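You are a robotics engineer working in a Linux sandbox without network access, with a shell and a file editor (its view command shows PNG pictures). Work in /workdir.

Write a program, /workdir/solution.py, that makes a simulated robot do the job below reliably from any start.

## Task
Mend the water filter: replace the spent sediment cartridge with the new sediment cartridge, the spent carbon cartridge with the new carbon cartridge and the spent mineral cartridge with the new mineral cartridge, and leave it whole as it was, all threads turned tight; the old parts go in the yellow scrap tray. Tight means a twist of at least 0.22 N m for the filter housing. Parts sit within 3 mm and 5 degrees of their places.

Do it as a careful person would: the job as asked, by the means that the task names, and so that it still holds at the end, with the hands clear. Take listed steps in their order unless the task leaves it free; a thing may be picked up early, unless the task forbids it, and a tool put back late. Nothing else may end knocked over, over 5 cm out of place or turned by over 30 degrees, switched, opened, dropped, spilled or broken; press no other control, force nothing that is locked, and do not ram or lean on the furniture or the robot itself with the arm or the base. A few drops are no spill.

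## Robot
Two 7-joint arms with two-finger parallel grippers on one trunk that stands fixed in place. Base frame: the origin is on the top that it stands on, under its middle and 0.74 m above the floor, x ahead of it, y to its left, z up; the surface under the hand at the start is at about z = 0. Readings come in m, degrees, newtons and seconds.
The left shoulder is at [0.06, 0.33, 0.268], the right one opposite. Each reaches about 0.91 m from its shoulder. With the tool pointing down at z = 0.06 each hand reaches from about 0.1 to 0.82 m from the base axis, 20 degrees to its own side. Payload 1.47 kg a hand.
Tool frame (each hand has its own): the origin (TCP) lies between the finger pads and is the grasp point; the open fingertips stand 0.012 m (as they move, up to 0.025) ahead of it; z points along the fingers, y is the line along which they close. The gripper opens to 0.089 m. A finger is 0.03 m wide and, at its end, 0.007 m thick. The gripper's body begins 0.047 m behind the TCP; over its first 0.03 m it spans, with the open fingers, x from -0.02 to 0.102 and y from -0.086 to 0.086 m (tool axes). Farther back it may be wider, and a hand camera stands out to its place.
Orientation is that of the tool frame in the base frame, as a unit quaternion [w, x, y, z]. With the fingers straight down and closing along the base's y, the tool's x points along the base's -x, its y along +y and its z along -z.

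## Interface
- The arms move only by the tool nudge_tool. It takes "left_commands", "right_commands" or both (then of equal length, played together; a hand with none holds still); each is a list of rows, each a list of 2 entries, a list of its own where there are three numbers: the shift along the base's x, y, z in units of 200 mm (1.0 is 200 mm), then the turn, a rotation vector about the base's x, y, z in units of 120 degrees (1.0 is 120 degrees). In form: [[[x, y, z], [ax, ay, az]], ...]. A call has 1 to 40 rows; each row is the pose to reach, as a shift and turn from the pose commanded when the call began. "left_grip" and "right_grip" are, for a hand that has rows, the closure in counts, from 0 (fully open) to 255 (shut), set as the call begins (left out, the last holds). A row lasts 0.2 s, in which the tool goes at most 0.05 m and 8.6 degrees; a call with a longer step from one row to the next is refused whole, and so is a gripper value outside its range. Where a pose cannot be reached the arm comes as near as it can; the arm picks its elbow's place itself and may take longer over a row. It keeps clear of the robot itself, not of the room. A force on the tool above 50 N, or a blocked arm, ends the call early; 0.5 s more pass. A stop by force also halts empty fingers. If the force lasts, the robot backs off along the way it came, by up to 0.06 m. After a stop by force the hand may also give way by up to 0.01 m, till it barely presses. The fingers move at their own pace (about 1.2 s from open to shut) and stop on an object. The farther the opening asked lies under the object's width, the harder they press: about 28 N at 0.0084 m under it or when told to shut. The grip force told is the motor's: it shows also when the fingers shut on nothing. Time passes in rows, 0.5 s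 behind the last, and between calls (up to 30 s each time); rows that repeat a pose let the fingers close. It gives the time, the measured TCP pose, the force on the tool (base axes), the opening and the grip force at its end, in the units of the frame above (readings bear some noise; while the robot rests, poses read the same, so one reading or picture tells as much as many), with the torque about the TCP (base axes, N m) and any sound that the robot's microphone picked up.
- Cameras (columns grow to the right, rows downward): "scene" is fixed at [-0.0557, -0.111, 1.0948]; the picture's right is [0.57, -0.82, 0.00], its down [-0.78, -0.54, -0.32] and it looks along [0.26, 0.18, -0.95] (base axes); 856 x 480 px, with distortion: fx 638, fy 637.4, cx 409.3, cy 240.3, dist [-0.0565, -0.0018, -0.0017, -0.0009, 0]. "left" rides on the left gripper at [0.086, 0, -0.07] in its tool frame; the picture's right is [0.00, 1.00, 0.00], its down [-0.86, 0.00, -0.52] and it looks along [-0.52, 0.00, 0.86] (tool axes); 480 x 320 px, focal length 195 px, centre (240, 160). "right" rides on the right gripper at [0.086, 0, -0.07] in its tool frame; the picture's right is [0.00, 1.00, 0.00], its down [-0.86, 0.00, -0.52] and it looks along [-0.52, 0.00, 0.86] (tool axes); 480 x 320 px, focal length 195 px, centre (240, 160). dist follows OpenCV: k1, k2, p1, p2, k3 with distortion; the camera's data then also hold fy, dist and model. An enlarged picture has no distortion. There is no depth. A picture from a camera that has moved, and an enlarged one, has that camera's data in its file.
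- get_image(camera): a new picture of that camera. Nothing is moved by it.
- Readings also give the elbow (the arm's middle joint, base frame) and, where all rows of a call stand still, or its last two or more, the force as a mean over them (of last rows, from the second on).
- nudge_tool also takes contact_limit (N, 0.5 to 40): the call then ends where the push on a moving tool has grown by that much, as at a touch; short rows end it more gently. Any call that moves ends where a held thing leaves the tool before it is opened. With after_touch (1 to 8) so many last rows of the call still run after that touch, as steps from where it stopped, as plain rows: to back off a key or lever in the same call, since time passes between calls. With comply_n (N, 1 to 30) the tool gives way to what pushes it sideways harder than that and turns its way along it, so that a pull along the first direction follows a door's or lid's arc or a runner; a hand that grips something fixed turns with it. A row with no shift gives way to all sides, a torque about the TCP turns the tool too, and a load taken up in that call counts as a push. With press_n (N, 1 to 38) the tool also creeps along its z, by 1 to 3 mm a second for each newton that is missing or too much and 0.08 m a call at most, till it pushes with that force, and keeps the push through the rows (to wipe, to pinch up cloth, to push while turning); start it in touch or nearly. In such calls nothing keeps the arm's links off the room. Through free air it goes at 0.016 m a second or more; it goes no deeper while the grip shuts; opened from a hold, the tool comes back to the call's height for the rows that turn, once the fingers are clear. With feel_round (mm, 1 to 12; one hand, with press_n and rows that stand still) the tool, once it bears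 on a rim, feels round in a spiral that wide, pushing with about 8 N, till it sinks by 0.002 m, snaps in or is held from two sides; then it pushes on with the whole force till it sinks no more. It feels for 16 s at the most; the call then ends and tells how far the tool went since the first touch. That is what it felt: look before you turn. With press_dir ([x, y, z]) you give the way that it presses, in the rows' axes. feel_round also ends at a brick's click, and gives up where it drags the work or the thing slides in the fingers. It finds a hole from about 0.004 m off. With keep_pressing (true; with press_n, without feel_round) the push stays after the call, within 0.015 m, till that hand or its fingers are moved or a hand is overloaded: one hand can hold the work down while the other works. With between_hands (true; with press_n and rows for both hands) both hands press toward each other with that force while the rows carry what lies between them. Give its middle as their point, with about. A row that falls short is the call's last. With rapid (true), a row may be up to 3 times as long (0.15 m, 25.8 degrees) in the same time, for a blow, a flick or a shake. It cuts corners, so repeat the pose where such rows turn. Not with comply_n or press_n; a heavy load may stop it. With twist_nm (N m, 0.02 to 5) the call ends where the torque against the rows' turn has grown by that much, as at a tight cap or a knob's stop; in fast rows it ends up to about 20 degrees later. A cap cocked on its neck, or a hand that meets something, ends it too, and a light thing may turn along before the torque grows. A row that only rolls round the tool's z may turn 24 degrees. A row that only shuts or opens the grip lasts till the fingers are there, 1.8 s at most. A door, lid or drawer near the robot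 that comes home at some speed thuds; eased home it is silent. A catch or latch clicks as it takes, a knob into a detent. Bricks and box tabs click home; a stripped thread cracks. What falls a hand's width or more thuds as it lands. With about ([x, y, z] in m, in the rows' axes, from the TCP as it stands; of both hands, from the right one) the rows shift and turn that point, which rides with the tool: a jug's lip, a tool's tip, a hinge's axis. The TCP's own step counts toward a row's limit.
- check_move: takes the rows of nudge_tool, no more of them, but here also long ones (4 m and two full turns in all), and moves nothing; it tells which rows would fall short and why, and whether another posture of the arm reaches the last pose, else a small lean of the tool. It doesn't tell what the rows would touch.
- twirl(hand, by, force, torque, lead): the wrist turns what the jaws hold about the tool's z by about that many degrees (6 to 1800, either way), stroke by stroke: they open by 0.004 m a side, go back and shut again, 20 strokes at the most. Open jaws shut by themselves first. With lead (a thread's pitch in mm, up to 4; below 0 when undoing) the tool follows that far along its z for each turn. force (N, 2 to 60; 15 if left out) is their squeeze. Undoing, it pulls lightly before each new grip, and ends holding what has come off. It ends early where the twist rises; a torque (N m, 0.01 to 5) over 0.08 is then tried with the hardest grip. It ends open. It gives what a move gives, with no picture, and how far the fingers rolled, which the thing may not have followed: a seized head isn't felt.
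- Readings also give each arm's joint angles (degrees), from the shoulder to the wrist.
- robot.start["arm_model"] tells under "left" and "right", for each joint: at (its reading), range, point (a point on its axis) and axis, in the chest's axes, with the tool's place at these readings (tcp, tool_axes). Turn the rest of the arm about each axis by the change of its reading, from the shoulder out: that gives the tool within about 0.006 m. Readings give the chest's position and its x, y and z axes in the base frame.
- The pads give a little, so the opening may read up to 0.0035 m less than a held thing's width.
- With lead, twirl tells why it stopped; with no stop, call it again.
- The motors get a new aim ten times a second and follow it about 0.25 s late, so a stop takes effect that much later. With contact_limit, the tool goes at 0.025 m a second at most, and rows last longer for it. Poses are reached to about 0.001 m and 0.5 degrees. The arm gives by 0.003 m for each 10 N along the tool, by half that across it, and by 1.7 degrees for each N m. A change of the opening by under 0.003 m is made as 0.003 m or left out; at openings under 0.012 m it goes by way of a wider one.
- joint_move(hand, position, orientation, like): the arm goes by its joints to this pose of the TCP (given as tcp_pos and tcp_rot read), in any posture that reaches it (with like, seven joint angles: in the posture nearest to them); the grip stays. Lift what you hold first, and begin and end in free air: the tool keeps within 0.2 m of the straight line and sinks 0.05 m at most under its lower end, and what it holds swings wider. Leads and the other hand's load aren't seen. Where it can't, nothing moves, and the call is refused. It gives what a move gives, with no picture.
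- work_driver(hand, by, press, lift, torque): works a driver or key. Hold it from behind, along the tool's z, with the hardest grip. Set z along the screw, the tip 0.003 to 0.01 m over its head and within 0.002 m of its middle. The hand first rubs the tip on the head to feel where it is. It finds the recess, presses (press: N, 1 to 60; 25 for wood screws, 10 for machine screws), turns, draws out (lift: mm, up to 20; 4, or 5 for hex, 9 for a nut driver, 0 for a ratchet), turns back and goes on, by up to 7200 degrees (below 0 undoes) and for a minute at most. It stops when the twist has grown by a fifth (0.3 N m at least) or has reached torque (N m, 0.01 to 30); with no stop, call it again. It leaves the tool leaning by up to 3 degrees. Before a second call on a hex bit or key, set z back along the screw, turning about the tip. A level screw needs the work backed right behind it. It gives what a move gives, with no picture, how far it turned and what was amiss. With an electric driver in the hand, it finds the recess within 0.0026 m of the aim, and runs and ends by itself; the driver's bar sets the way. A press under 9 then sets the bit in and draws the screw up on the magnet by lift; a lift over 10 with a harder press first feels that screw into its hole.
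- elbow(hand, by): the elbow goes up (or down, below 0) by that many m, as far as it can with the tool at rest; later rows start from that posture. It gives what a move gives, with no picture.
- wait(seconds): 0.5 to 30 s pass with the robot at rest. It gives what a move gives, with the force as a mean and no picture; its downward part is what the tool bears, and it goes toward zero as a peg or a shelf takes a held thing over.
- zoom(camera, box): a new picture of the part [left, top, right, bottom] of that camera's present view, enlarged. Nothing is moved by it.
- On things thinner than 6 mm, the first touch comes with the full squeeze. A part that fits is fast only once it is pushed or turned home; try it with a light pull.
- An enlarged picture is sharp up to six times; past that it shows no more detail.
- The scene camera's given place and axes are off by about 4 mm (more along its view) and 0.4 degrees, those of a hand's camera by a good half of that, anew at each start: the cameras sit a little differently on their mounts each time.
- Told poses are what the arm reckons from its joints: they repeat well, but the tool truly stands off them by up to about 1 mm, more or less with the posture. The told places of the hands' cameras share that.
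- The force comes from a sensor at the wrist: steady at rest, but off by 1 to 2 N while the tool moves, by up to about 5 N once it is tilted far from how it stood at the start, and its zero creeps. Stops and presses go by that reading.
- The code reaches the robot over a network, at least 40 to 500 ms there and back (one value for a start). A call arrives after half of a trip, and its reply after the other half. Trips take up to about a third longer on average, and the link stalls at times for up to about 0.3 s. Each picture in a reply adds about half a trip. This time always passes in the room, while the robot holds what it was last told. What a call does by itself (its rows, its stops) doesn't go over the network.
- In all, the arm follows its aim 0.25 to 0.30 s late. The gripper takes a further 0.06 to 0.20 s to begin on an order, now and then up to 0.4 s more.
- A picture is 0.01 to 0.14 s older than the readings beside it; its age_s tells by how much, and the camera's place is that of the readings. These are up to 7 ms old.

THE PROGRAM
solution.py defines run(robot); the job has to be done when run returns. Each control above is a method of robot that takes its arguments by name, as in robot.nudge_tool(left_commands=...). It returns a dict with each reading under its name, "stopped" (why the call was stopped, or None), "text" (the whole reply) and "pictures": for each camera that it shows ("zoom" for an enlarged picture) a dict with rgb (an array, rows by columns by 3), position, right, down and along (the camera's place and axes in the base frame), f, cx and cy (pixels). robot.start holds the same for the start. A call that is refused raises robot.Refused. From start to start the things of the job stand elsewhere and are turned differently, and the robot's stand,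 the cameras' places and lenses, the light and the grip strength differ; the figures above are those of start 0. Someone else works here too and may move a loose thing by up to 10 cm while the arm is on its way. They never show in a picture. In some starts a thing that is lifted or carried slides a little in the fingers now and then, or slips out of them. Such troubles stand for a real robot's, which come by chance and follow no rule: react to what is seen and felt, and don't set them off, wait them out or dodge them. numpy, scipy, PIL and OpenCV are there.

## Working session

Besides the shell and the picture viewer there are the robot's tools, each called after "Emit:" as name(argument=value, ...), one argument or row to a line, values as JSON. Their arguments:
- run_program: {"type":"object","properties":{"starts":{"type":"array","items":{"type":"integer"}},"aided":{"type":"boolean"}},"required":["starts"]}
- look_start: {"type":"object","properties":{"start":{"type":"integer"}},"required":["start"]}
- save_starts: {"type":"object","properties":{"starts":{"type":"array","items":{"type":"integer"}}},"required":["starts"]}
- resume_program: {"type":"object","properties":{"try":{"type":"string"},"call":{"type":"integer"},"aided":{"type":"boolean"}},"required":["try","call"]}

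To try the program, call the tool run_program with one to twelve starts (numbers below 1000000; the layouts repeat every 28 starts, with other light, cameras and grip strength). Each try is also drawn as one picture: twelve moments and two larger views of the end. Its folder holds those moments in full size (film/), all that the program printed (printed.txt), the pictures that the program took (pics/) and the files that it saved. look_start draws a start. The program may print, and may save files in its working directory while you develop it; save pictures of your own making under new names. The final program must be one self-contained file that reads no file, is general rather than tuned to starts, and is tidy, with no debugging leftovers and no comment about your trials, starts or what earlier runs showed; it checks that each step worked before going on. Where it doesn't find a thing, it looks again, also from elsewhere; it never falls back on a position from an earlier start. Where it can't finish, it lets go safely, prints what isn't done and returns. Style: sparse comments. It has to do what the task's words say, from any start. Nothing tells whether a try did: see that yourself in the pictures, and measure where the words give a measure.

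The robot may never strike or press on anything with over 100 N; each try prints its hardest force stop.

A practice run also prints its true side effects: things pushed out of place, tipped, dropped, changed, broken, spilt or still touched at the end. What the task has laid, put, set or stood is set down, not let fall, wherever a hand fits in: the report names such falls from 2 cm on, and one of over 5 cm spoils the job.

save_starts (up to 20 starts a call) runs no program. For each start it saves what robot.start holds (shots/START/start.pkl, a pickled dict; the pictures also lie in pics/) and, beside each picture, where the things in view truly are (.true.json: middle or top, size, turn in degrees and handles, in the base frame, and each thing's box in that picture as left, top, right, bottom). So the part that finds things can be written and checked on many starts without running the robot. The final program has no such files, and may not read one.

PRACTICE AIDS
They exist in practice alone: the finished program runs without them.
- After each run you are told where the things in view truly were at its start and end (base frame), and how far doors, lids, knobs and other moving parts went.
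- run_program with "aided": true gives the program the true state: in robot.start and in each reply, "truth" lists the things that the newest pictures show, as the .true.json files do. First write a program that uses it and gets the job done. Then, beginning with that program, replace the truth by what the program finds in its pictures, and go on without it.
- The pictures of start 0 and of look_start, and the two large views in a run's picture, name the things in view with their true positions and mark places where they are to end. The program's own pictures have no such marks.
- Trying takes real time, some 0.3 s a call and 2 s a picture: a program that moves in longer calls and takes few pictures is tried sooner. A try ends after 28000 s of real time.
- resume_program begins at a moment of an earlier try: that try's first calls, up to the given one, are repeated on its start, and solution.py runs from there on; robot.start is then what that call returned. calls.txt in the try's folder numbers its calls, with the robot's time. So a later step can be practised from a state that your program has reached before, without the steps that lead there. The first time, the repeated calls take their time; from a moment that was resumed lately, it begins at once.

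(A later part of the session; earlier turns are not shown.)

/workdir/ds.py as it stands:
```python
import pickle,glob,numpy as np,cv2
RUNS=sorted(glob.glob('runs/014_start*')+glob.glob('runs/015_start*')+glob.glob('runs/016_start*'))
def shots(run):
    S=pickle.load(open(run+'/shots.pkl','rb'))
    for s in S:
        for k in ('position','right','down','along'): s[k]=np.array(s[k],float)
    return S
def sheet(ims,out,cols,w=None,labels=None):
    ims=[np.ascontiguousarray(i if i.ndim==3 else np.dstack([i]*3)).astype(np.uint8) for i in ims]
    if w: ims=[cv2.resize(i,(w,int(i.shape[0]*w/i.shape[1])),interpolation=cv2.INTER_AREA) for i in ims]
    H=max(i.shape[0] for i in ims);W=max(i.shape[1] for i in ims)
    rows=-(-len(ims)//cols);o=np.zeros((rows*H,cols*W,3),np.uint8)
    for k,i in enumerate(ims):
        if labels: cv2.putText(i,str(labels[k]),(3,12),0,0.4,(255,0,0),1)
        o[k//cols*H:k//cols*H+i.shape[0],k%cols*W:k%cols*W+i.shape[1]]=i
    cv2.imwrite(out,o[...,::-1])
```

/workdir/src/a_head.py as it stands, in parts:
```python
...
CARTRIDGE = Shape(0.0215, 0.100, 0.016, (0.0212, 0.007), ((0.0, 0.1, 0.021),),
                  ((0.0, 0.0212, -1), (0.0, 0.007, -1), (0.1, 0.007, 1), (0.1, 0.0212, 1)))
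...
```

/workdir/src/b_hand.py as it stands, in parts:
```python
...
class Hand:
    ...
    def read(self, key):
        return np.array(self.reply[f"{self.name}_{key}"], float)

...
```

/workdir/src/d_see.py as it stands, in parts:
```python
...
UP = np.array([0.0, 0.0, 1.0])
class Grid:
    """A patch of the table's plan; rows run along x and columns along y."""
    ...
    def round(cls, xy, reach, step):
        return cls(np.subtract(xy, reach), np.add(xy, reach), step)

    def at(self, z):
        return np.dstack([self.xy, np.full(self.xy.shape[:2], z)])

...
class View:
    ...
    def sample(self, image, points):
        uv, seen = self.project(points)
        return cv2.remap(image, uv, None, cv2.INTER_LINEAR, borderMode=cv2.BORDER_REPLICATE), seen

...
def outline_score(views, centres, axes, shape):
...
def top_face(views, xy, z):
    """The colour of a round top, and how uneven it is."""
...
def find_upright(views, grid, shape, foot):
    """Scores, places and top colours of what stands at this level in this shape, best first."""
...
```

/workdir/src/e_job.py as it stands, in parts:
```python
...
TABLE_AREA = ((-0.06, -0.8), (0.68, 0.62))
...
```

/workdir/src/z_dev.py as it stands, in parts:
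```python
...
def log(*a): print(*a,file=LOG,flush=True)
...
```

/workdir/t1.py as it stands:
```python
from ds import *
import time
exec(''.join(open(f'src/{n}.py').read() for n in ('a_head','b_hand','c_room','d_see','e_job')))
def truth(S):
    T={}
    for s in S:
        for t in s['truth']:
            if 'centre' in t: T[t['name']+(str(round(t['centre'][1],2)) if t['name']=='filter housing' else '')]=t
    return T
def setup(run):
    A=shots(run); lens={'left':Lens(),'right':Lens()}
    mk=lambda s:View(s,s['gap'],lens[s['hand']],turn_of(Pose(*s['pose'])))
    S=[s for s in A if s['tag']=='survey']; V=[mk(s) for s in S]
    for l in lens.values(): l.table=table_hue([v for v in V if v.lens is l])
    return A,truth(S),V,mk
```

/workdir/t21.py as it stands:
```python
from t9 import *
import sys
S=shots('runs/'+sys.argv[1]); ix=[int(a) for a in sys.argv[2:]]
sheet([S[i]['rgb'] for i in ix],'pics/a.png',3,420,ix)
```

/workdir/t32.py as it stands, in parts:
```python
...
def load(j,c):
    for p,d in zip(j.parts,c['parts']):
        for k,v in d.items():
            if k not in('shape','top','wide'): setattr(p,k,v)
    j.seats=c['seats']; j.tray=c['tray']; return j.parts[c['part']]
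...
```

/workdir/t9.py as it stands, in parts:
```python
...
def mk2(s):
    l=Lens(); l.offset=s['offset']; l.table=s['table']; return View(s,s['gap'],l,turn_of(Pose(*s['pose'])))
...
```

```bash
cd /workdir && sed -n '380,600p' runs/021_start115/log.txt | cut -c1-230 | grep -v "shot\|FIT_TOP\|TOP_H\|CALIB" | tail -60
```

```text
  577.9 r n=4 p=[0.3919, -0.0143, 0.1772] F=[-0.1, 0.8, 0.2] Tz=0.01 g=0.0649 el=-0.2901 q=[ 39   1   5 124   0  55   0] {'right_grip': 69}  
SPOT (right,<new mineral cartridge [ 0.3921 -0.0128] 0.000 None>) -> None 0.0s
  579.4 r n=4 p=[0.3913, -0.0129, 0.1398] F=[0.3, 0.5, 0.0] Tz=0.01 g=0.0649 el=-0.2789 q=[ 39   4   5 127   0  48   1]   
  582.3 r n=4 p=[0.3922, -0.0131, 0.0838] F=[0.1, 0.5, 0.3] Tz=0.01 g=0.0649 el=-0.2571 q=[ 44  11   0 130   0  39   0] {'contact_limit': 5.0}  
FEEL_DOWN (([ 0.3921 -0.0128  0.084 ],-136.4144,0.0000),5.0000) -> 0.0000 0.0s
  584.3 r n=1 p=[0.3922, -0.0131, 0.0839] F=[0.1, 0.3, 0.5] Tz=0.02 g=0.0416 el=-0.2571 q=[ 44  11   0 130   0  39   0] {'right_grip': 255}  
  587.2 r n=11 p=[0.3919, -0.0127, 0.2839] F=[-0.3, 0.7, -1.6] Tz=0.01 g=0.0416 el=-0.3069 q=[ 42  -4   1 112   0  72   0]   
  589.1 r n=0 p=[0.3186, -0.3209, 0.2835] F=[0.3, 0.8, -1.6] Tz=0.02 g=0.0416 el=-0.3392 q=[  3 -44   0 144   0  80 -44]   
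FIT_HOLD (([ 0.3192 -0.3206  0.284 ],-132.9325,0.0000),(0.0215,0.1000,0.0160,(0.0212,0.0070)),(0.0000,0.0840,0.0000)) -> (0.0000,0.0840,0.0000) 0.4s
LOOKS_FREE (View,(seat,[ 0.3192 -0.3206],0.0300,0.0000)) -> True 0.0s
  590.9 r n=3 p=[0.3193, -0.3207, 0.2544] F=[0.1, 0.1, -0.9] Tz=0.02 g=0.0416 el=-0.3392 q=[  3 -44  -1 149  -1  75 -44]   
  597.5 r n=7 p=[0.3199, -0.3206, 0.1138] F=[-0.3, 0.9, 0.8] Tz=0.02 g=0.0416 el=-0.338 q=[  3 -33  -1 167  -1  46 -44] {'contact_limit': 4.0} stopped in row 7 (right hand): the force on the tool changed by as much as was asked; t
FEEL_DOWN (([ 0.3192 -0.3206  0.106 ],-132.9325,0.0000),4.0000) -> 0.0078 0.0s
SET_DOWN (right,<new mineral cartridge [ 0.3921 -0.0128] 0.000 None>,([ 0.3192 -0.3206  0.114 ],-132.9325,0.0000),(seat,[ 0.3192 -0.3206],0.0300,0.0000)) -> True 0.0s
  598.7 r n=1 p=[0.3183, -0.3207, 0.1138] F=[-0.2, 0.6, 0.4] Tz=0.01 g=0.0651 el=-0.338 q=[  3 -34  -1 167  -1  46 -44] {'right_grip': 69}  
  600.3 r n=5 p=[0.3188, -0.3206, 0.2077] F=[0.0, 0.6, 0.4] Tz=0.01 g=0.0651 el=-0.3411 q=[  4 -43  -1 156  -1  67 -44]   
SPOT (right,<new mineral cartridge [ 0.3194 -0.3205] 0.030 None>) -> None 0.0s
RELEASE (right,<new mineral cartridge [ 0.3194 -0.3205] 0.030 None>,(seat,[ 0.3192 -0.3206],0.0300,0.0000),True) -> None 0.0s
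PLAN (<mineral housing [ 0.4586 -0.48  ] 0.000 None>,((seat,[ 0.3192 -0.3206],0.0360,0.0000))) -> (right,([ 0.4586 -0.48    0.112 ],-200.6168,0.0000),(0.0000,0.1120,0.0000)) 0.1s
  602.1 r n=3 p=[0.3186, -0.3207, 0.23] F=[0.1, 0.8, 0.1] Tz=0.01 g=0.0651 el=-0.3411 q=[  4 -44  -1 153  -1  71 -44]   
  604.0 r n=0 p=[0.4587, -0.4809, 0.2299] F=[0.0, 0.4, 0.3] Tz=0.01 g=0.0651 el=-0.3339 q=[-21  -8   0 126   0  63   0]   
  605.2 r n=3 p=[0.4579, -0.4798, 0.1996] F=[0.0, 0.8, 0.3] Tz=0.01 g=0.0803 el=-0.3372 q=[-21  -6   0 129   0  58   0] {'right_grip': 26}  
SPOT (right,<mineral housing [ 0.4588 -0.4796] 0.000 None>) -> None 0.0s
  606.7 r n=4 p=[0.4582, -0.4797, 0.1617] F=[0.0, 0.5, 0.0] Tz=0.01 g=0.0803 el=-0.342 q=[-20  -3   0 132   0  51   0]   
  609.4 r n=4 p=[0.4587, -0.4796, 0.1117] F=[0.0, 0.6, 0.4] Tz=0.01 g=0.0803 el=-0.352 q=[-20   2   0 136   0  43   0] {'contact_limit': 5.0}  
FEEL_DOWN (([ 0.4588 -0.4796  0.112 ],-200.6168,0.0000),5.0000) -> 0.0000 0.0s
  611.4 r n=1 p=[0.4587, -0.4794, 0.1118] F=[0.0, 0.8, 0.7] Tz=0.01 g=0.0576 el=-0.352 q=[-20   2   0 136   0  42   0] {'right_grip': 255}  
  614.3 r n=11 p=[0.4582, -0.4795, 0.3122] F=[-0.3, 0.8, -1.2] Tz=0.01 g=0.0576 el=-0.33 q=[-20 -10  -1 114   0  76   0]   
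  616.2 r n=0 p=[0.3187, -0.3202, 0.3119] F=[0.0, 0.9, -0.8] Tz=0.0 g=0.0576 el=-0.3379 q=[  3 -44   0 140   0  84 -45]   
FIT_HOLD (([ 0.3192 -0.3206  0.312 ],-132.9325,0.0000),(0.0290,0.1220,0.0100,(0.0285)),(0.0000,0.1120,0.0000)) -> (0.0000,0.1120,0.0000) 0.6s
LOOKS_FREE (View,(seat,[ 0.3192 -0.3206],0.0360,0.0000)) -> True 0.0s
  618.1 r n=3 p=[0.319, -0.3207, 0.2821] F=[-0.3, 0.6, -0.7] Tz=0.0 g=0.0576 el=-0.3379 q=[  3 -44   0 145   0  80 -45]   
  624.5 r n=7 p=[0.3211, -0.3199, 0.148] F=[3.1, 3.4, 0.0] Tz=0.0 g=0.0576 el=-0.3381 q=[  3 -38  -1 164   0  54 -45] {'contact_limit': 4.0} stopped in row 7 (right hand): the force on the tool changed by as much as was asked; the
FEEL_DOWN (([ 0.3192 -0.3206  0.14  ],-132.9325,0.0000),4.0000) -> 0.0080 0.0s
SET_DOWN (right,<mineral housing [ 0.4588 -0.4796] 0.000 None>,([ 0.3192 -0.3206  0.148 ],-132.9325,0.0000),(seat,[ 0.3192 -0.3206],0.0360,0.0000)) -> True 0.0s
  627.0 r n=1 p=[0.3211, -0.3199, 0.1479] F=[-0.3, 0.4, 0.2] Tz=0.01 g=0.0792 el=-0.338 q=[  3 -38  -1 164   0  54 -44] {'right_grip': 26}  
  628.6 r n=5 p=[0.3186, -0.3212, 0.2362] F=[0.5, 0.7, 0.0] Tz=0.0 g=0.0792 el=-0.34 q=[  3 -44  -1 152  -1  72 -44]   
SPOT (right,<mineral housing [ 0.32   -0.3205] 0.036 None>) -> None 0.0s
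RELEASE (right,<mineral housing [ 0.32   -0.3205] 0.036 None>,(seat,[ 0.3192 -0.3206],0.0360,0.0000),True) -> None 0.0s
  631.1 r n=0 p=[0.319, -0.3202, 0.236] F=[0.0, 0.8, 0.4] Tz=0.01 g=0.0792 el=-0.332 q=[   1  -44    1  152    1   72 -126]   
  632.3 r n=3 p=[0.319, -0.3202, 0.236] F=[0.2, 0.8, 0.3] Tz=0.01 g=0.0792 el=-0.332 q=[   1  -44    1  152    1   72 -126] {'right_grip': 26}  
SPOT (right,<mineral housing [ 0.3211 -0.3208] 0.036 None>) -> None 0.0s
  633.9 r n=4 p=[0.3211, -0.3208, 0.1975] F=[0.1, 1.2, 0.1] Tz=0.02 g=0.0792 el=-0.3331 q=[   1  -42    1  157    0   65 -126]   
  636.5 r n=4 p=[0.3206, -0.3209, 0.1478] F=[0.0, 0.8, 0.7] Tz=0.01 g=0.0792 el=-0.3339 q=[   2  -38    0  164    0   54 -125] {'contact_limit': 5.0}  
FEEL_DOWN (([ 0.3211 -0.3208  0.148 ],-52.9325,0.0000),5.0000) -> 0.0000 0.0s
  639.1 r n=7 p=[0.3212, -0.32, 0.1481] F=[2.5, 3.4, 0.2] Tz=0.05 g=0.0568 el=-0.301 q=[ -8 -39  10 164   8  54 -86] {'twist_nm': 0.3, 'right_grip': 255}  
  642.0 r n=11 p=[0.3214, -0.3191, 0.146] F=[4.3, 7.3, -0.7] Tz=0.05 g=0.0568 el=-0.1341 q=[-49 -56  50 161  43  69  89] {'twist_nm': 0.3, 'right_grip': 255}  
  646.0 r n=13 p=[0.3208, -0.3209, 0.1478] F=[0.1, 0.6, 0.0] Tz=0.01 g=0.0684 el=-0.3339 q=[   2  -38    0  163    0   54 -125] {'right_grip': 60}  
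  649.6 r n=13 p=[0.3215, -0.3189, 0.1459] F=[4.5, 7.9, 0.3] Tz=0.04 g=0.0568 el=-0.1351 q=[-49 -56  50 161  43  69  89] {'twist_nm': 0.3, 'right_grip': 255}  
  653.7 r n=13 p=[0.3206, -0.3211, 0.1474] F=[-0.3, 0.9, 0.2] Tz=0.02 g=0.0675 el=-0.3329 q=[   2  -38    0  164    0   54 -126] {'right_grip': 60}  
  656.7 r n=9 p=[0.3207, -0.3188, 0.1467] F=[-1.0, 8.3, -0.1] Tz=0.0 g=0.0572 el=-0.205 q=[-34 -45  37 162  29  60  22] {'twist_nm': 0.3, 'right_grip': 255}  
  658.3 r n=5 p=[0.3209, -0.3187, 0.1466] F=[-0.7, 8.2, 0.0] Tz=0.03 g=0.0572 el=-0.194 q=[-36 -46  39 162  31  62  35] {'right_grip': 255}  
  659.9 r n=5 p=[0.321, -0.3186, 0.1464] F=[0.8, 7.8, -0.3] Tz=0.16 g=0.0572 el=-0.179 q=[-40 -49  42 162  34  63  47] {'right_grip': 255}  
  661.4 r n=4 p=[0.3212, -0.3186, 0.1463] F=[0.0, 8.3, 0.2] Tz=0.32 g=0.0572 el=-0.1711 q=[-42 -50  44 161  36  64  56] {'right_grip': 255}  
  662.6 r n=3 p=[0.3211, -0.3186, 0.1463] F=[3.0, 4.7, -0.3] Tz=0.38 g=0.0572 el=-0.1669 q=[-42 -50  44 161  37  65  60] {'right_grip': 255}  
  664.6 r n=1 p=[0.3212, -0.3185, 0.1462] F=[0.1, 0.5, -0.2] Tz=0.02 g=0.0801 el=-0.1669 q=[-42 -50  44 161  37  65  60] {'right_grip': 26}  
  666.2 r n=5 p=[0.3201, -0.321, 0.23] F=[0.4, 0.9, 0.0] Tz=0.02 g=0.0801 el=-0.158 q=[-44 -55  35 151  29  80  61]   
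SPOT (right,<mineral housing [ 0.3209 -0.3202] 0.030 None>) -> None 0.0s
SCREW (<mineral housing [ 0.3209 -0.3202] 0.030 None>,[ 0.3192 -0.3206]) -> None 0.1s
  668.7 r n=0 p=[0.238, -0.5327, 0.58] F=[0.0, 0.7, 0.4] Tz=0.01 g=0.0801 el=-0.303 q=[-47 -18  -1  72   0 126   1]   
```

```bash
cd /workdir && python3 t21.py 021_start100 8 9 10 11 12 13 14 15 16
```

```text
(no output)
```

View /workdir/pics/a.png

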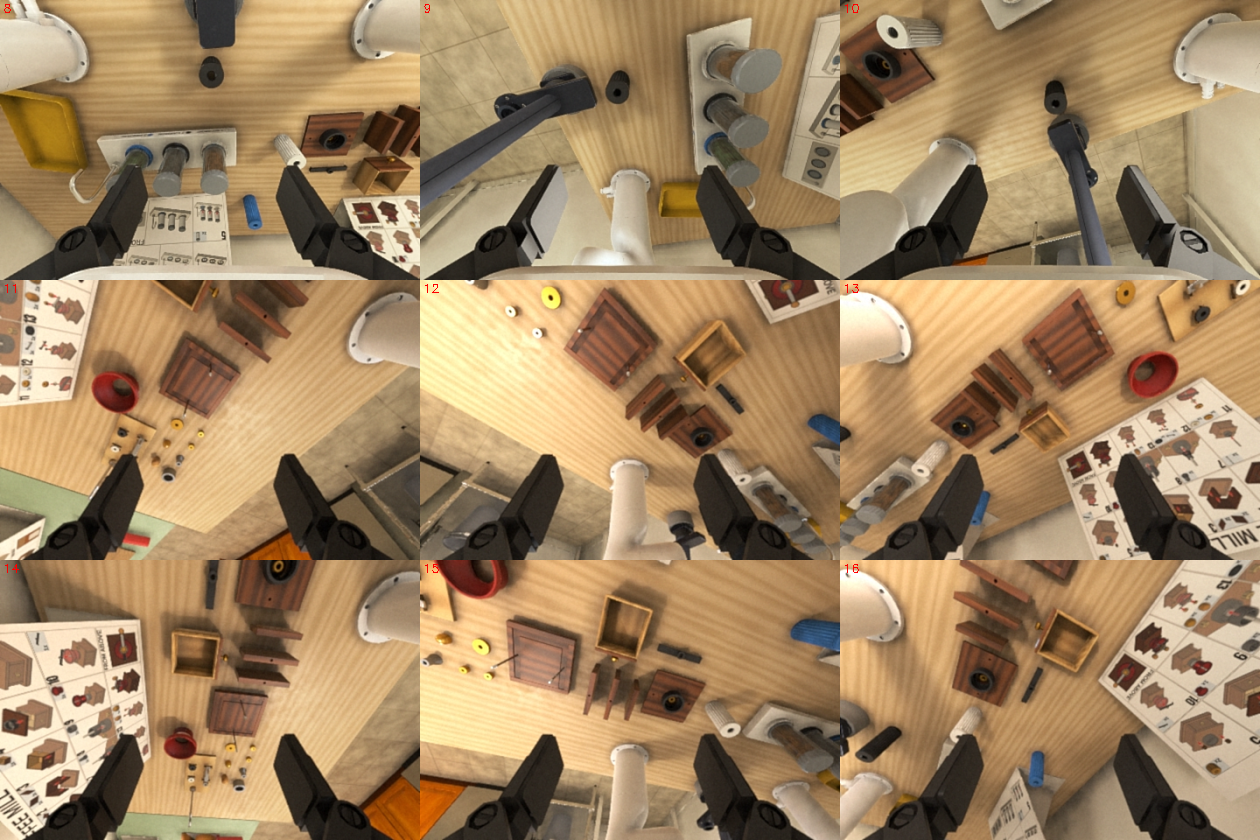

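```bash
cd /workdir && cat > t34.py <<'E'
from t9 import *
S=shots('runs/021_start100')
V=[mk2(s) for s in S]
fine=Grid(*TABLE_AREA,0.002)
for f in find_upright(V[:8],fine,CARTRIDGE,0.0)[:7]: print(np.round(f[0],2),f[1].round(3),f[2].round())
xy=np.array([0.115,-0.012])
for ix in ([8,9,10],[8],[9],[10],range(8),list(range(8))+list(range(23,31))):
    W=[V[i] for i in ix]
    for f in find_upright(W,Grid.round(xy,0.05,0.002),CARTRIDGE,0.0)[:1]:
        print(list(ix),np.round(f[0],2),f[1].round(3),f[2].round(),outline_score(W,np.array([[*f[1],0.05]]),UP[None],CARTRIDGE),top_face(W,f[1],0.1)[1])
print(S[8]['pose'])
ims=[]
for i in (8,9,10):
    g=Grid.round(xy,0.06,0.0004); ims.append(np.clip(V[i].sample(V[i].rgb,g.at(0.1))[0]*2.0,0,255).astype(np.uint8))
S2=shots('runs/021_start114')
k=[i for i,l in enumerate(open('runs/021_start114/log.txt')) if 'FIT_HOLD' in l and '-30.0' in l]
L=open('runs/021_start114/log.txt').read().split('\n')
print('\n'.join(l[:230] for l in L[k[0]-10:k[0]+40]))
sheet(ims,'pics/a.png',3,None,[8,9,10])
E
python3 t34.py
```

```text
1.1 [0.316 0.166] [238. 220. 194.]
0.95 [0.55  0.094] [ 78. 114. 152.]
0.31 [ 0.11  -0.014] [65. 61. 56.]
0.25 [0.322 0.568] [147.  98.  71.]
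0.05 [0.416 0.438] [152. 108.  66.]
-0.03 [ 0.526 -0.37 ] [141. 121.  95.]
-0.07 [0.31 0.28] [88. 66. 51.]
[8, 9, 10] -0.28 [ 0.109 -0.01 ] [65. 62. 55.] [0.45940621] 0.5485149
[8] 1.43 [ 0.109 -0.01 ] [65. 61. 54.] [0.76234953] 0.031184712
[9] 1.42 [ 0.117 -0.008] [63. 60. 53.] [0.74875014] 0.030387307
[10] 1.33 [ 0.119 -0.018] [66. 62. 55.] [0.72267005] 0.033645738
[0, 1, 2, 3, 4, 5, 6, 7] 0.34 [ 0.111 -0.014] [66. 62. 57.] [0.48177258] 0.25782037
[0, 1, 2, 3, 4, 5, 6, 7, 23, 24, 25, 26, 27, 28, 29, 30] 0.23 [ 0.111 -0.014] [69. 63. 56.] [0.4663714] 0.28532213
(array([ 0.14 , -0.014,  0.33 ]), np.float64(-4.206766117760338), 0.0)
SPOT (right,<spent mineral cartridge [ 0.3182 -0.3199] 0.030 None>) -> None 0.0s
  549.8 r n=4 p=[0.3179, -0.3197, 0.1698] F=[-0.8, 0.0, 0.3] Tz=0.01 g=0.0644 el=-0.3421 q=[  4 -41  -2 162  -1  59 -59]   
  552.8 r n=4 p=[0.3179, -0.3197, 0.1141] F=[-0.7, 0.0, 0.2] Tz=0.0 g=0.0644 el=-0.3409 q=[  4 -34  -2 168  -2  46 -59] {'contact_limit': 5.0}  
FEEL_DOWN (([ 0.3182 -0.3199  0.114 ],-117.7144,0.0000),5.0000) -> 0.0000 0.0s
  554.9 r n=1 p=[0.3184, -0.3198, 0.1143] F=[-0.3, -0.3, 0.7] Tz=0.0 g=0.0423 el=-0.3409 q=[  4 -34  -2 167  -2  46 -59] {'right_grip': 255}  
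  shot 56 step/carry
TOP_HEIGHT (([ 0.3182 -0.3199  0.114 ],-117.7144,0.0000),(0.0215,0.1000,0.0160,(0.0212,0.0070))) -> 0.0142 0.0s
  557.8 r n=9 p=[0.3178, -0.3195, 0.2843] F=[-0.4, -0.1, -1.9] Tz=-0.01 g=0.0411 el=-0.3421 q=[  4 -45  -1 145  -1  80 -59]   
  559.9 r n=0 p=[0.2478, -0.5397, 0.2838] F=[-0.2, -0.1, -1.6] Tz=0.0 g=0.0408 el=-0.2251 q=[-46 -39  -1 142  -1  78 -29]   
  shot 57 step/carry
FIT_HOLD (([ 0.2477 -0.5397  0.284 ],-198.1681,0.0000),(0.0215,0.1000,0.0160,(0.0212,0.0070)),(0.0000,0.0840,0.0000)) -> (-30.0000,0.1240,-0.0200) 0.4s
  562.0 r n=3 p=[0.2476, -0.54, 0.3038] F=[-0.8, 0.1, -2.0] Tz=-0.01 g=0.0408 el=-0.2269 q=[-46 -39  -1 138  -1  81 -29]   
  563.6 r n=0 p=[0.2607, -0.4946, 0.3242] F=[-1.2, -0.2, -1.0] Tz=-0.06 g=0.0408 el=-0.3091 q=[-38 -17  -1 118   0 109   0]   
  shot 58 step/carry
FIT_HOLD (([ 0.2607 -0.4945  0.324 ],-219.3281,-30.0000),(0.0215,0.1000,0.0160,(0.0212,0.0070)),(-30.0000,0.1240,-0.0200)) -> (-30.0000,0.1240,-0.0200) 0.4s
LOOKS_FREE (View,(tray,[ 0.2453 -0.4818],0.0040,0.0000)) -> True 0.0s
  565.7 r n=3 p=[0.2607, -0.4946, 0.2938] F=[-0.7, -0.4, -1.7] Tz=-0.05 g=0.0408 el=-0.31 q=[-38 -17  -1 122   0 104   0]   
  573.5 r n=8 p=[0.2604, -0.4946, 0.1273] F=[-0.5, 0.0, 0.4] Tz=-0.02 g=0.0408 el=-0.343 q=[-37  -6  -2 141   0  75   0] {'contact_limit': 4.0} stopped in row 8 (right hand): the force on the tool changed by as much as was asked; 
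  574.6 r n=3 p=[0.2605, -0.4946, 0.1273] F=[-0.9, 0.3, 0.4] Tz=-0.04 g=0.0408 el=-0.3441 q=[-37  -6  -2 141   0  75   0] {'contact_limit': 4.0} stopped in row 2 (right hand): the force on the tool changed by as much as was asked;
FEEL_DOWN (([ 0.2607 -0.4945  0.11  ],-219.3281,-30.0000),4.0000) -> 0.0173 0.0s
SET_DOWN (right,<spent mineral cartridge [ 0.3182 -0.3199] 0.030 None>,([ 0.2607 -0.4945  0.128 ],-219.3281,-30.0000),(tray,[ 0.2453 -0.4818],0.0040,0.0000)) -> True 0.0s
  576.1 r n=1 p=[0.2607, -0.4948, 0.1273] F=[-0.5, -0.3, 0.3] Tz=-0.04 g=0.0644 el=-0.3441 q=[-37  -6  -2 141   0  75   0] {'right_grip': 69}  
  577.7 r n=4 p=[0.2606, -0.4943, 0.1824] F=[-0.5, -0.3, 0.1] Tz=-0.04 g=0.0644 el=-0.326 q=[-37 -12  -2 137   0  85   0]   
RELEASE (right,<spent mineral cartridge [ 0.2453 -0.4818] 0.004 None>,(tray,[ 0.2453 -0.4818],0.0040,0.0000),False) raised Lost(<<run_path>.Part object at 0x7fd5c3a39eb0>)
  578.6 r n=1 p=[0.2606, -0.4943, 0.1821] F=[-0.4, -0.1, -0.1] Tz=-0.02 g=0.0644 el=-0.326 q=[-37 -12  -2 137   0  85   0] {'right_grip': 69}  
  580.4 r n=5 p=[0.2609, -0.4949, 0.2299] F=[-0.7, -0.1, 0.2] Tz=-0.03 g=0.0644 el=-0.317 q=[-37 -15  -2 131   0  94   1]   
  586.0 r n=0 p=[0.2924, -0.5198, 0.3296] F=[-0.5, -0.2, 0.1] Tz=-0.01 g=0.0644 el=-0.252 q=[ -39  -35    0  132    0   83 -100]   
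  587.3 r n=1 p=[0.2925, -0.5198, 0.3295] F=[-0.6, -0.1, 0.0] Tz=0.0 g=0.0887 el=-0.252 q=[ -39  -35    0  132    0   83 -100] {'right_grip': 0}  
  shot 59 recover/views_over
  589.6 r n=6 p=[0.2925, -0.5201, 0.3297] F=[-0.6, 0.1, 0.0] Tz=-0.01 g=0.0887 el=-0.2009 q=[-64 -37  17 131  10  85 -11] {'right_grip': 0}  
  shot 60 recover/views_over
  591.8 r n=6 p=[0.2924, -0.52, 0.3301] F=[-0.3, -0.1, 0.3] Tz=-0.01 g=0.0887 el=-0.153 q=[-90 -45  33 130  23  90  74] {'right_grip': 0}  
  shot 61 recover/views_over
FIND_TRAY (Grid) -> ([ 0.2412 -0.5158],2.6020) 0.1s
FOLLOW_TRAY ((View,View,View)) -> False 0.1s
CANDIDATES ((View,View,View),[ 0.2453 -0.4818],<spent mineral cartridge [ 0.2453 -0.4818] 0.004 None>) -> ((1.2640,[ 0.2553 -0.4818],0.0040,None)) 0.2s
SEARCH (<spent mineral cartridge [ 0.2553 -0.4818] 0.004 None>,(View,View,View)) -> None 0.2s
RECOVER (<spent mineral cartridge [ 0.2553 -0.4818] 0.004 None>) -> None 0.4s
PLAN (<new mineral cartridge [ 0.192 -0.314] 0.000 None>,((seat,[ 0.3184 -0.3197],0.0300,0.0000))) -> (right,([ 0.192 -0.314  0.084],-173.0888,-12.0000),(-12.0000,0.0840,0.0000)) 0.1s
CALIBRATE (right) -> None 0.0s
  596.2 r n=0 p=[0.1918, -0.3142, 0.2292] F=[-0.4, -0.1, 0.0] Tz=0.02 g=0.0887 el=-0.3578 q=[  7 -64   0 160   0  96   0]   
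  597.7 r n=4 p=[0.1919, -0.314, 0.1779] F=[-0.7, -0.1, 0.4] Tz=0.01 g=0.0648 el=-0.357 q=[  7 -64   0 168   0  88   0] {'right_grip': 69}  
  shot 62 carry/reach_round/spot
FIT_TOP ([ 0.192 -0.314],0.1000,(0.0215,0.1000,0.0160,(0.0212,0.0070))) -> (0.8829,[ 0.1907 -0.315 ]) 0.0s
SPOT (right,<new mineral cartridge [ 0.1907 -0.315 ] 0.000 None>) -> None 0.0s
  599.6 r n=4 p=[0.1904, -0.3145, 0.1399] F=[-0.6, -0.1, 0.4] Tz=0.01 g=0.0648 el=-0.357 q=[  7 -64   0 174   0  82   0]   
  602.5 r n=4 p=[0.1907, -0.3151, 0.0837] F=[-0.5, 0.1, 0.4] Tz=0.02 g=0.0648 el=-0.4291 q=[ 21 -59 -22 181 -18  70  13] {'contact_limit': 5.0}  
FEEL_DOWN (([ 0.1907 -0.315   0.084 ],-173.0888,-12.0000),5.0000) -> 0.0000 0.0s
  604.6 r n=1 p=[0.1907, -0.3152, 0.0838] F=[-0.6, -0.2, 0.6] Tz=0.02 g=0.0417 el=-0.4291 q=[ 21 -59 -21 181 -18  70  13] {'right_grip': 255}  
  shot 63 step/carry
```

View /workdir/pics/a.png

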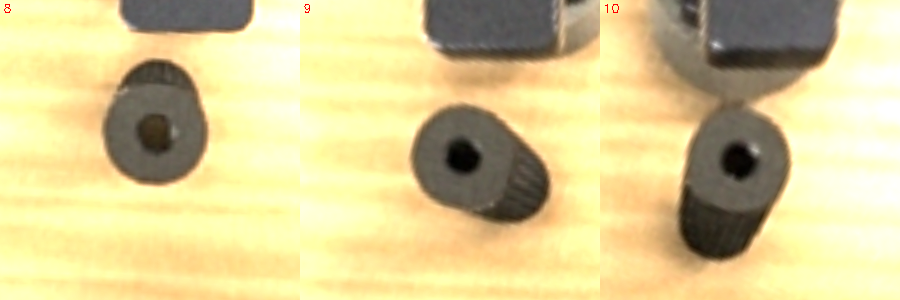

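```bash
cd /workdir && for s in 108 111 117 118 119; do echo "== $s"; grep -n "^[A-Z]\|left the tool" runs/021_start$s/log.txt | grep -v "FEEL\|FIT_TOP\|TOP_H\|CALIB\|FIND_TRAY\|FOLLOW\|LOOKS" | grep -B1 -A7 "left the tool" | cut -c1-250; done; grep -B3 -A8 "FIT_HOLD.*-> (0.0000,0.1100" runs/021_start108/log.txt | cut -c1-200
```

```text
== 108
60:FIT_HOLD (([0.42  0.14  0.312],152.1759,0.0000),(0.0290,0.1220,0.0100,(0.0285)),(0.0000,0.1120,0.0000)) -> (0.0000,0.1120,0.0000) 0.6s
63:  96.0 l n=8 p=[0.4204, 0.1403, 0.1729] F=[-0.2, -0.1, 0.0] Tz=0.0 g=0.0364 el=0.3249 q=[ 29  -8  -1 135   0  53   0] {'contact_limit': 4.0} stopped in row 5 (left hand): the held thing left the tool; the commanded pose is now the measured one sto
65:SET_DOWN (left,<sediment housing [0.4204 0.1403] 0.030 None>,([0.42  0.14  0.112],152.1759,0.0000),(table,[0.42 0.14],0.0000,0.0125)) raised Lost(<<run_path>.Part object at 0x7f27afe28c00>)
77:CANDIDATES ((View,View,View),[0.4204 0.1403],<sediment housing [0.4204 0.1403] 0.030 None>) -> ((0.8057,[0.3136 0.1032],0.0084,[-0.7523 -0.6532 -0.0862]),(0.5543,[0.6717 0.2046],0.0275,[-0.6776  0.1225  0.7252])) 14.7s
86:STUDY ((0.0290,0.1220,0.0100,(0.0285)),[0.3136 0.1032],0.0084,[-0.7523 -0.6532 -0.0862]) -> ([0.3113 0.1013],0.0000,[-0.7468 -0.6651  0.    ]) 0.3s
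87:SEARCH (<sediment housing [0.3113 0.1013] 0.000 [-0.75 -0.67  0.  ]>,(View,View,View)) -> None 15.0s
88:RECOVER (<sediment housing [0.3113 0.1013] 0.000 [-0.75 -0.67  0.  ]>) -> None 15.3s
90:PLAN (<spent sediment cartridge [ 0.3201 -0.0197] 0.030 None>,((tray,[ 0.1946 -0.4854],0.0040,0.0000),(tray,[ 0.1879 -0.4278],0.0040,0.0000),(tray,[ 0.2601 -0.4779],0.0040,0.0000),(tray,[ 0.2535 -0.4202],0.0040,0.0000))) -> (right,([ 0.3201 -0.019
102:SPOT (right,<spent sediment cartridge [ 0.3201 -0.0193] 0.030 None>) -> None 0.0s
== 111
441:SPOT (right,<new mineral cartridge [0.2958 0.0741] 0.000 None>) -> None 0.0s
448:  567.7 r n=11 p=[0.2953, 0.0742, 0.1731] F=[0.2, 0.0, -0.8] Tz=0.01 g=0.0105 el=-0.2728 q=[ 51   3   9 123  -1  54 -45]  stopped in row 6 (right hand): the held thing left the tool; the commanded pose is now the measured one stopped in row 6 (ri
461:CANDIDATES ((View,View,View),[0.2953 0.0742],<new mineral cartridge [0.2953 0.0742] 0.000 None>) -> ((1.3303,[0.2913 0.0742],0.0000,None)) 0.2s
462:SEARCH (<new mineral cartridge [0.2913 0.0742] 0.000 None>,(View,View,View)) -> None 0.2s
463:RECOVER (<new mineral cartridge [0.2913 0.0742] 0.000 None>) -> None 0.4s
465:PLAN (<new mineral cartridge [0.2913 0.0742] 0.000 None>,((seat,[ 0.3205 -0.3189],0.0300,0.0000))) -> (right,([0.2913 0.0742 0.084 ],-59.7800,0.0000),(0.0000,0.0840,0.0000)) 0.2s
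471:SPOT (right,<new mineral cartridge [0.2931 0.0732] 0.000 None>) -> None 0.0s
481:FIT_HOLD (([ 0.3205 -0.3189  0.284 ],-117.5502,0.0000),(0.0215,0.1000,0.0160,(0.0212,0.0070)),(0.0000,0.0840,0.0000)) -> (0.0000,0.0840,0.0000) 0.4s
486:SET_DOWN (right,<new mineral cartridge [0.2931 0.0732] 0.000 None>,([ 0.3205 -0.3189  0.114 ],-117.5502,0.0000),(seat,[ 0.3205 -0.3189],0.0300,0.0000)) -> True 0.0s
== 117
119:SPOT (right,<new sediment cartridge [ 0.1955 -0.0928] 0.000 None>) -> None 0.0s
127:  185.8 r n=0 p=[0.2661, 0.0097, 0.2999] F=[-0.2, -0.3, -4.3] Tz=0.0 g=0.0066 el=-0.348 q=[ 55 -15   4 120   1  76  -1]  stopped (right hand): the held thing left the tool; the commanded pose is now the measured one heard: thud | stopped (right h
140:CANDIDATES ((View,View,View),[0.2661 0.0097],<new sediment cartridge [0.2661 0.0097] 0.000 None>) -> ((1.2034,[ 0.1677 -0.062 ],0.0056,[-0.9116 -0.3426  0.227 ]),(1.1505,[ 0.1717 -0.0602],-0.0014,[0.9301 0.3628 0.0572]),(0.6115,[ 0.19   -0.0308],
150:STUDY ((0.0215,0.1000,0.0160,(0.0212,0.0070)),[ 0.1677 -0.062 ],0.0056,[-0.9116 -0.3426  0.227 ]) -> ([ 0.1712 -0.0599],0.0000,[-0.9367 -0.3501  0.    ]) 0.3s
151:SEARCH (<new sediment cartridge [ 0.1712 -0.0599] 0.000 [-0.94 -0.35  0.  ]>,(View,View,View)) -> None 14.5s
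152:RECOVER (<new sediment cartridge [ 0.1712 -0.0599] 0.000 [-0.94 -0.35  0.  ]>) -> None 14.8s
153:PLAN (<new sediment cartridge [ 0.1712 -0.0599] 0.000 [-0.94 -0.35  0.  ]>,()) -> None 0.0s
155:PLAN (<new sediment cartridge [ 0.1712 -0.0599] 0.000 [-0.94 -0.35  0.  ]>,((table,[0.44 0.24],0.0000,0.0100),(table,[0.5  0.24],0.0000,0.0120),(table,[0.38 0.22],0.0000,0.0135),(table,[0.22 0.22],0.0000,0.0138))) -> (left,([ 0.1712 -0.0599  0.03
165:FIT_HOLD (([0.491  0.2395 0.25  ],183.4399,65.0000),(0.0215,0.1000,0.0160,(0.0212,0.0070)),(65.0000,0.0500,0.0090)) -> (65.0000,0.0500,0.0090) 0.5s
== 118
445:SPOT (right,<new mineral cartridge [0.3808 0.1922] 0.000 None>) -> None 0.0s
452:  600.0 r n=11 p=[0.381, 0.1925, 0.2788] F=[0.8, 0.1, 0.1] Tz=0.01 g=0.0173 el=-0.173 q=[56 29  4 70 -2 82  1]  stopped in row 11 (right hand): the held thing left the tool; the commanded pose is now the measured one heard: thud | stopped in row 
465:CANDIDATES ((View,View,View),[0.381  0.1925],<new mineral cartridge [0.381  0.1925] 0.000 None>) -> ((1.6383,[0.381  0.1925],0.0000,None)) 0.2s
466:SEARCH (<new mineral cartridge [0.381  0.1925] 0.000 None>,(View,View,View)) -> None 0.2s
467:RECOVER (<new mineral cartridge [0.381  0.1925] 0.000 None>) -> None 0.4s
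469:PLAN (<new mineral cartridge [0.381  0.1925] 0.000 None>,((seat,[ 0.3193 -0.1206],0.0300,0.0000))) -> (right,([0.381  0.1925 0.084 ],-121.5647,0.0000),(0.0000,0.0840,0.0000)) 0.2s
475:SPOT (right,<new mineral cartridge [0.3801 0.1932] 0.000 None>) -> None 0.0s
485:FIT_HOLD (([ 0.3193 -0.1206  0.284 ],-126.0774,0.0000),(0.0215,0.1000,0.0160,(0.0212,0.0070)),(0.0000,0.0840,0.0000)) -> (0.0000,0.0840,0.0000) 0.5s
491:SET_DOWN (right,<new mineral cartridge [0.3801 0.1932] 0.000 None>,([ 0.3193 -0.1206  0.114 ],-126.0774,0.0000),(seat,[ 0.3193 -0.1206],0.0300,0.0000)) -> True 0.0s
== 119
478:SPOT (right,<mineral housing [ 0.4004 -0.4988] 0.000 None>) -> None 0.0s
485:  564.0 r n=11 p=[0.4003, -0.4982, 0.2172] F=[0.0, 0.1, -0.2] Tz=-0.02 g=0.0124 el=-0.317 q=[-25 -17  -1 136   0  61   0]  stopped in row 6 (right hand): the held thing left the tool; the commanded pose is now the measured one stopped in row 6 (r
497:CANDIDATES ((View,View,View),[ 0.4003 -0.4982],<mineral housing [ 0.4003 -0.4982] 0.000 None>) -> ((1.1411,[ 0.3963 -0.5002],0.0000,None)) 0.1s
498:SEARCH (<mineral housing [ 0.3963 -0.5002] 0.000 None>,(View,View,View)) -> None 0.1s
506:RECOVER (<mineral housing [ 0.3963 -0.5002] 0.000 None>) -> None 0.4s
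507:PLAN (<mineral housing [ 0.3963 -0.5002] 0.000 None>,((seat,[ 0.3196 -0.3187],0.0360,0.0000))) -> (right,([ 0.3963 -0.5002  0.112 ],-206.8438,0.0000),(0.0000,0.1120,0.0000)) 0.1s
513:SPOT (right,<mineral housing [ 0.3974 -0.5006] 0.000 None>) -> None 0.0s
523:FIT_HOLD (([ 0.3196 -0.3187  0.312 ],-117.5079,0.0000),(0.0290,0.1220,0.0100,(0.0285)),(0.0000,0.1120,0.0000)) -> (0.0000,0.1120,0.0000) 0.6s
529:SET_DOWN (right,<mineral housing [ 0.3974 -0.5006] 0.000 None>,([ 0.3196 -0.3187  0.148 ],-117.5079,0.0000),(seat,[ 0.3196 -0.3187],0.0360,0.0000)) -> True 0.0s
  407.0 r n=9 p=[0.3201, -0.1201, 0.2846] F=[0.5, 0.0, -1.4] Tz=0.0 g=0.0428 el=-0.386 q=[ 38 -28   1 134   0  74   0]   
  409.1 r n=0 p=[0.3254, -0.4706, 0.284] F=[0.2, -0.2, -2.2] Tz=0.01 g=0.0428 el=-0.273 q=[-27 -35  -1 139   0  76 -15]   
  shot 49 step/carry
FIT_HOLD (([ 0.3257 -0.4703  0.284 ],-192.8401,0.0000),(0.0215,0.1000,0.0160,(0.0212,0.0070)),(0.0000,0.0840,0.0000)) -> (0.0000,0.1100,0.0020) 0.4s
  410.8 r n=3 p=[0.3255, -0.4702, 0.3037] F=[0.4, -0.1, -2.1] Tz=-0.01 g=0.0428 el=-0.2741 q=[-27 -35  -1 136   0  80 -15]   
  411.7 r n=0 p=[0.3243, -0.4704, 0.3102] F=[0.1, -0.2, -1.7] Tz=-0.01 g=0.0428 el=-0.2731 q=[-27 -35  -1 135   0  80 -15]   
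  shot 50 step/carry
FIT_HOLD (([ 0.3237 -0.4699  0.31  ],-192.8401,0.0000),(0.0215,0.1000,0.0160,(0.0212,0.0070)),(0.0000,0.1100,0.0020)) -> (0.0000,0.1100,0.0020) 0.4s
FIND_TRAY (Grid) -> ([ 0.262  -0.4419],8.7562) 0.1s
FOLLOW_TRAY ((View)) -> False 0.1s
LOOKS_FREE (View,(tray,[ 0.3257 -0.4703],0.0040,0.0000)) -> True 0.1s
  413.4 r n=3 p=[0.3241, -0.47, 0.2798] F=[0.7, -0.1, -1.7] Tz=0.01 g=0.0428 el=-0.274 q=[-27 -36  -1 140   0  76 -15]   
  420.9 r n=8 p=[0.3243, -0.4702, 0.1164] F=[0.2, 0.3, 0.2] Tz=0.01 g=0.0428 el=-0.3009 q=[-26 -24  -2 160  -1  44 -14] {'contact_limit': 4.0} stopped in row 7 (right hand): the force on the tool chan
  422.0 r n=3 p=[0.324, -0.4705, 0.1164] F=[0.1, 0.5, 0.8] Tz=0.01 g=0.0428 el=-0.3009 q=[-26 -24  -2 160  -1  44 -15] {'contact_limit': 4.0} stopped in row 2 (right hand): the force on the tool chang
FEEL_DOWN (([ 0.3237 -0.4699  0.096 ],-192.8401,0.0000),4.0000) -> 0.0204 0.0s
SET_DOWN (right,<spent carbon cartridge [ 0.3204 -0.12  ] 0.030 None>,([ 0.3237 -0.4699  0.114 ],-192.8401,0.0000),(tray,[ 0.3257 -0.4703],0.0040,0.0000)) -> True 0.0s
```

```bash
cd /workdir && cat t1.py | head -30; for r in runs/021_start*; do echo -n "$r "; python3 - <<E
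import pickle,numpy as np
S=pickle.load(open('$r/shots.pkl','rb'))
o={}
for s in S: o[s['hand']]=s['offset']
print({k:(v*1000).round(1)[:2].tolist() for k,v in o.items()})
E
done
```

```text
from ds import *
import time
exec(''.join(open(f'src/{n}.py').read() for n in ('a_head','b_hand','c_room','d_see','e_job')))
def truth(S):
    T={}
    for s in S:
        for t in s['truth']:
            if 'centre' in t: T[t['name']+(str(round(t['centre'][1],2)) if t['name']=='filter housing' else '')]=t
    return T
def setup(run):
    A=shots(run); lens={'left':Lens(),'right':Lens()}
    mk=lambda s:View(s,s['gap'],lens[s['hand']],turn_of(Pose(*s['pose'])))
    S=[s for s in A if s['tag']=='survey']; V=[mk(s) for s in S]
    for l in lens.values(): l.table=table_hue([v for v in V if v.lens is l])
    return A,truth(S),V,mk
runs/021_start100 {'left': [0.0, 0.0], 'right': [0.0, 0.0]}
runs/021_start108 {'left': [-0.6, -1.2], 'right': [0.4, -0.2]}
runs/021_start111 {'left': [-2.0, 3.1], 'right': [1.1, -1.1]}
runs/021_start112 {'left': [0.1, -0.8], 'right': [-4.0, -0.3]}
runs/021_start113 {'left': [-0.4, 0.8], 'right': [0.0, 0.0]}
runs/021_start114 {'left': [-2.6, 2.0], 'right': [-0.5, 1.9]}
runs/021_start115 {'left': [-5.1, 2.0], 'right': [-0.4, -0.5]}
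runs/021_start116 {'left': [-1.0, 2.2], 'right': [-1.8, 0.9]}
runs/021_start117 {'left': [-1.2, -2.7], 'right': [0.6, -0.8]}
runs/021_start118 {'left': [2.0, 1.1], 'right': [4.2, -0.7]}
runs/021_start119 {'left': [0.0, 0.0], 'right': [-6.1, -1.7]}
runs/021_start120 {'left': [-2.6, 3.4], 'right': [-0.0, 0.7]}
```

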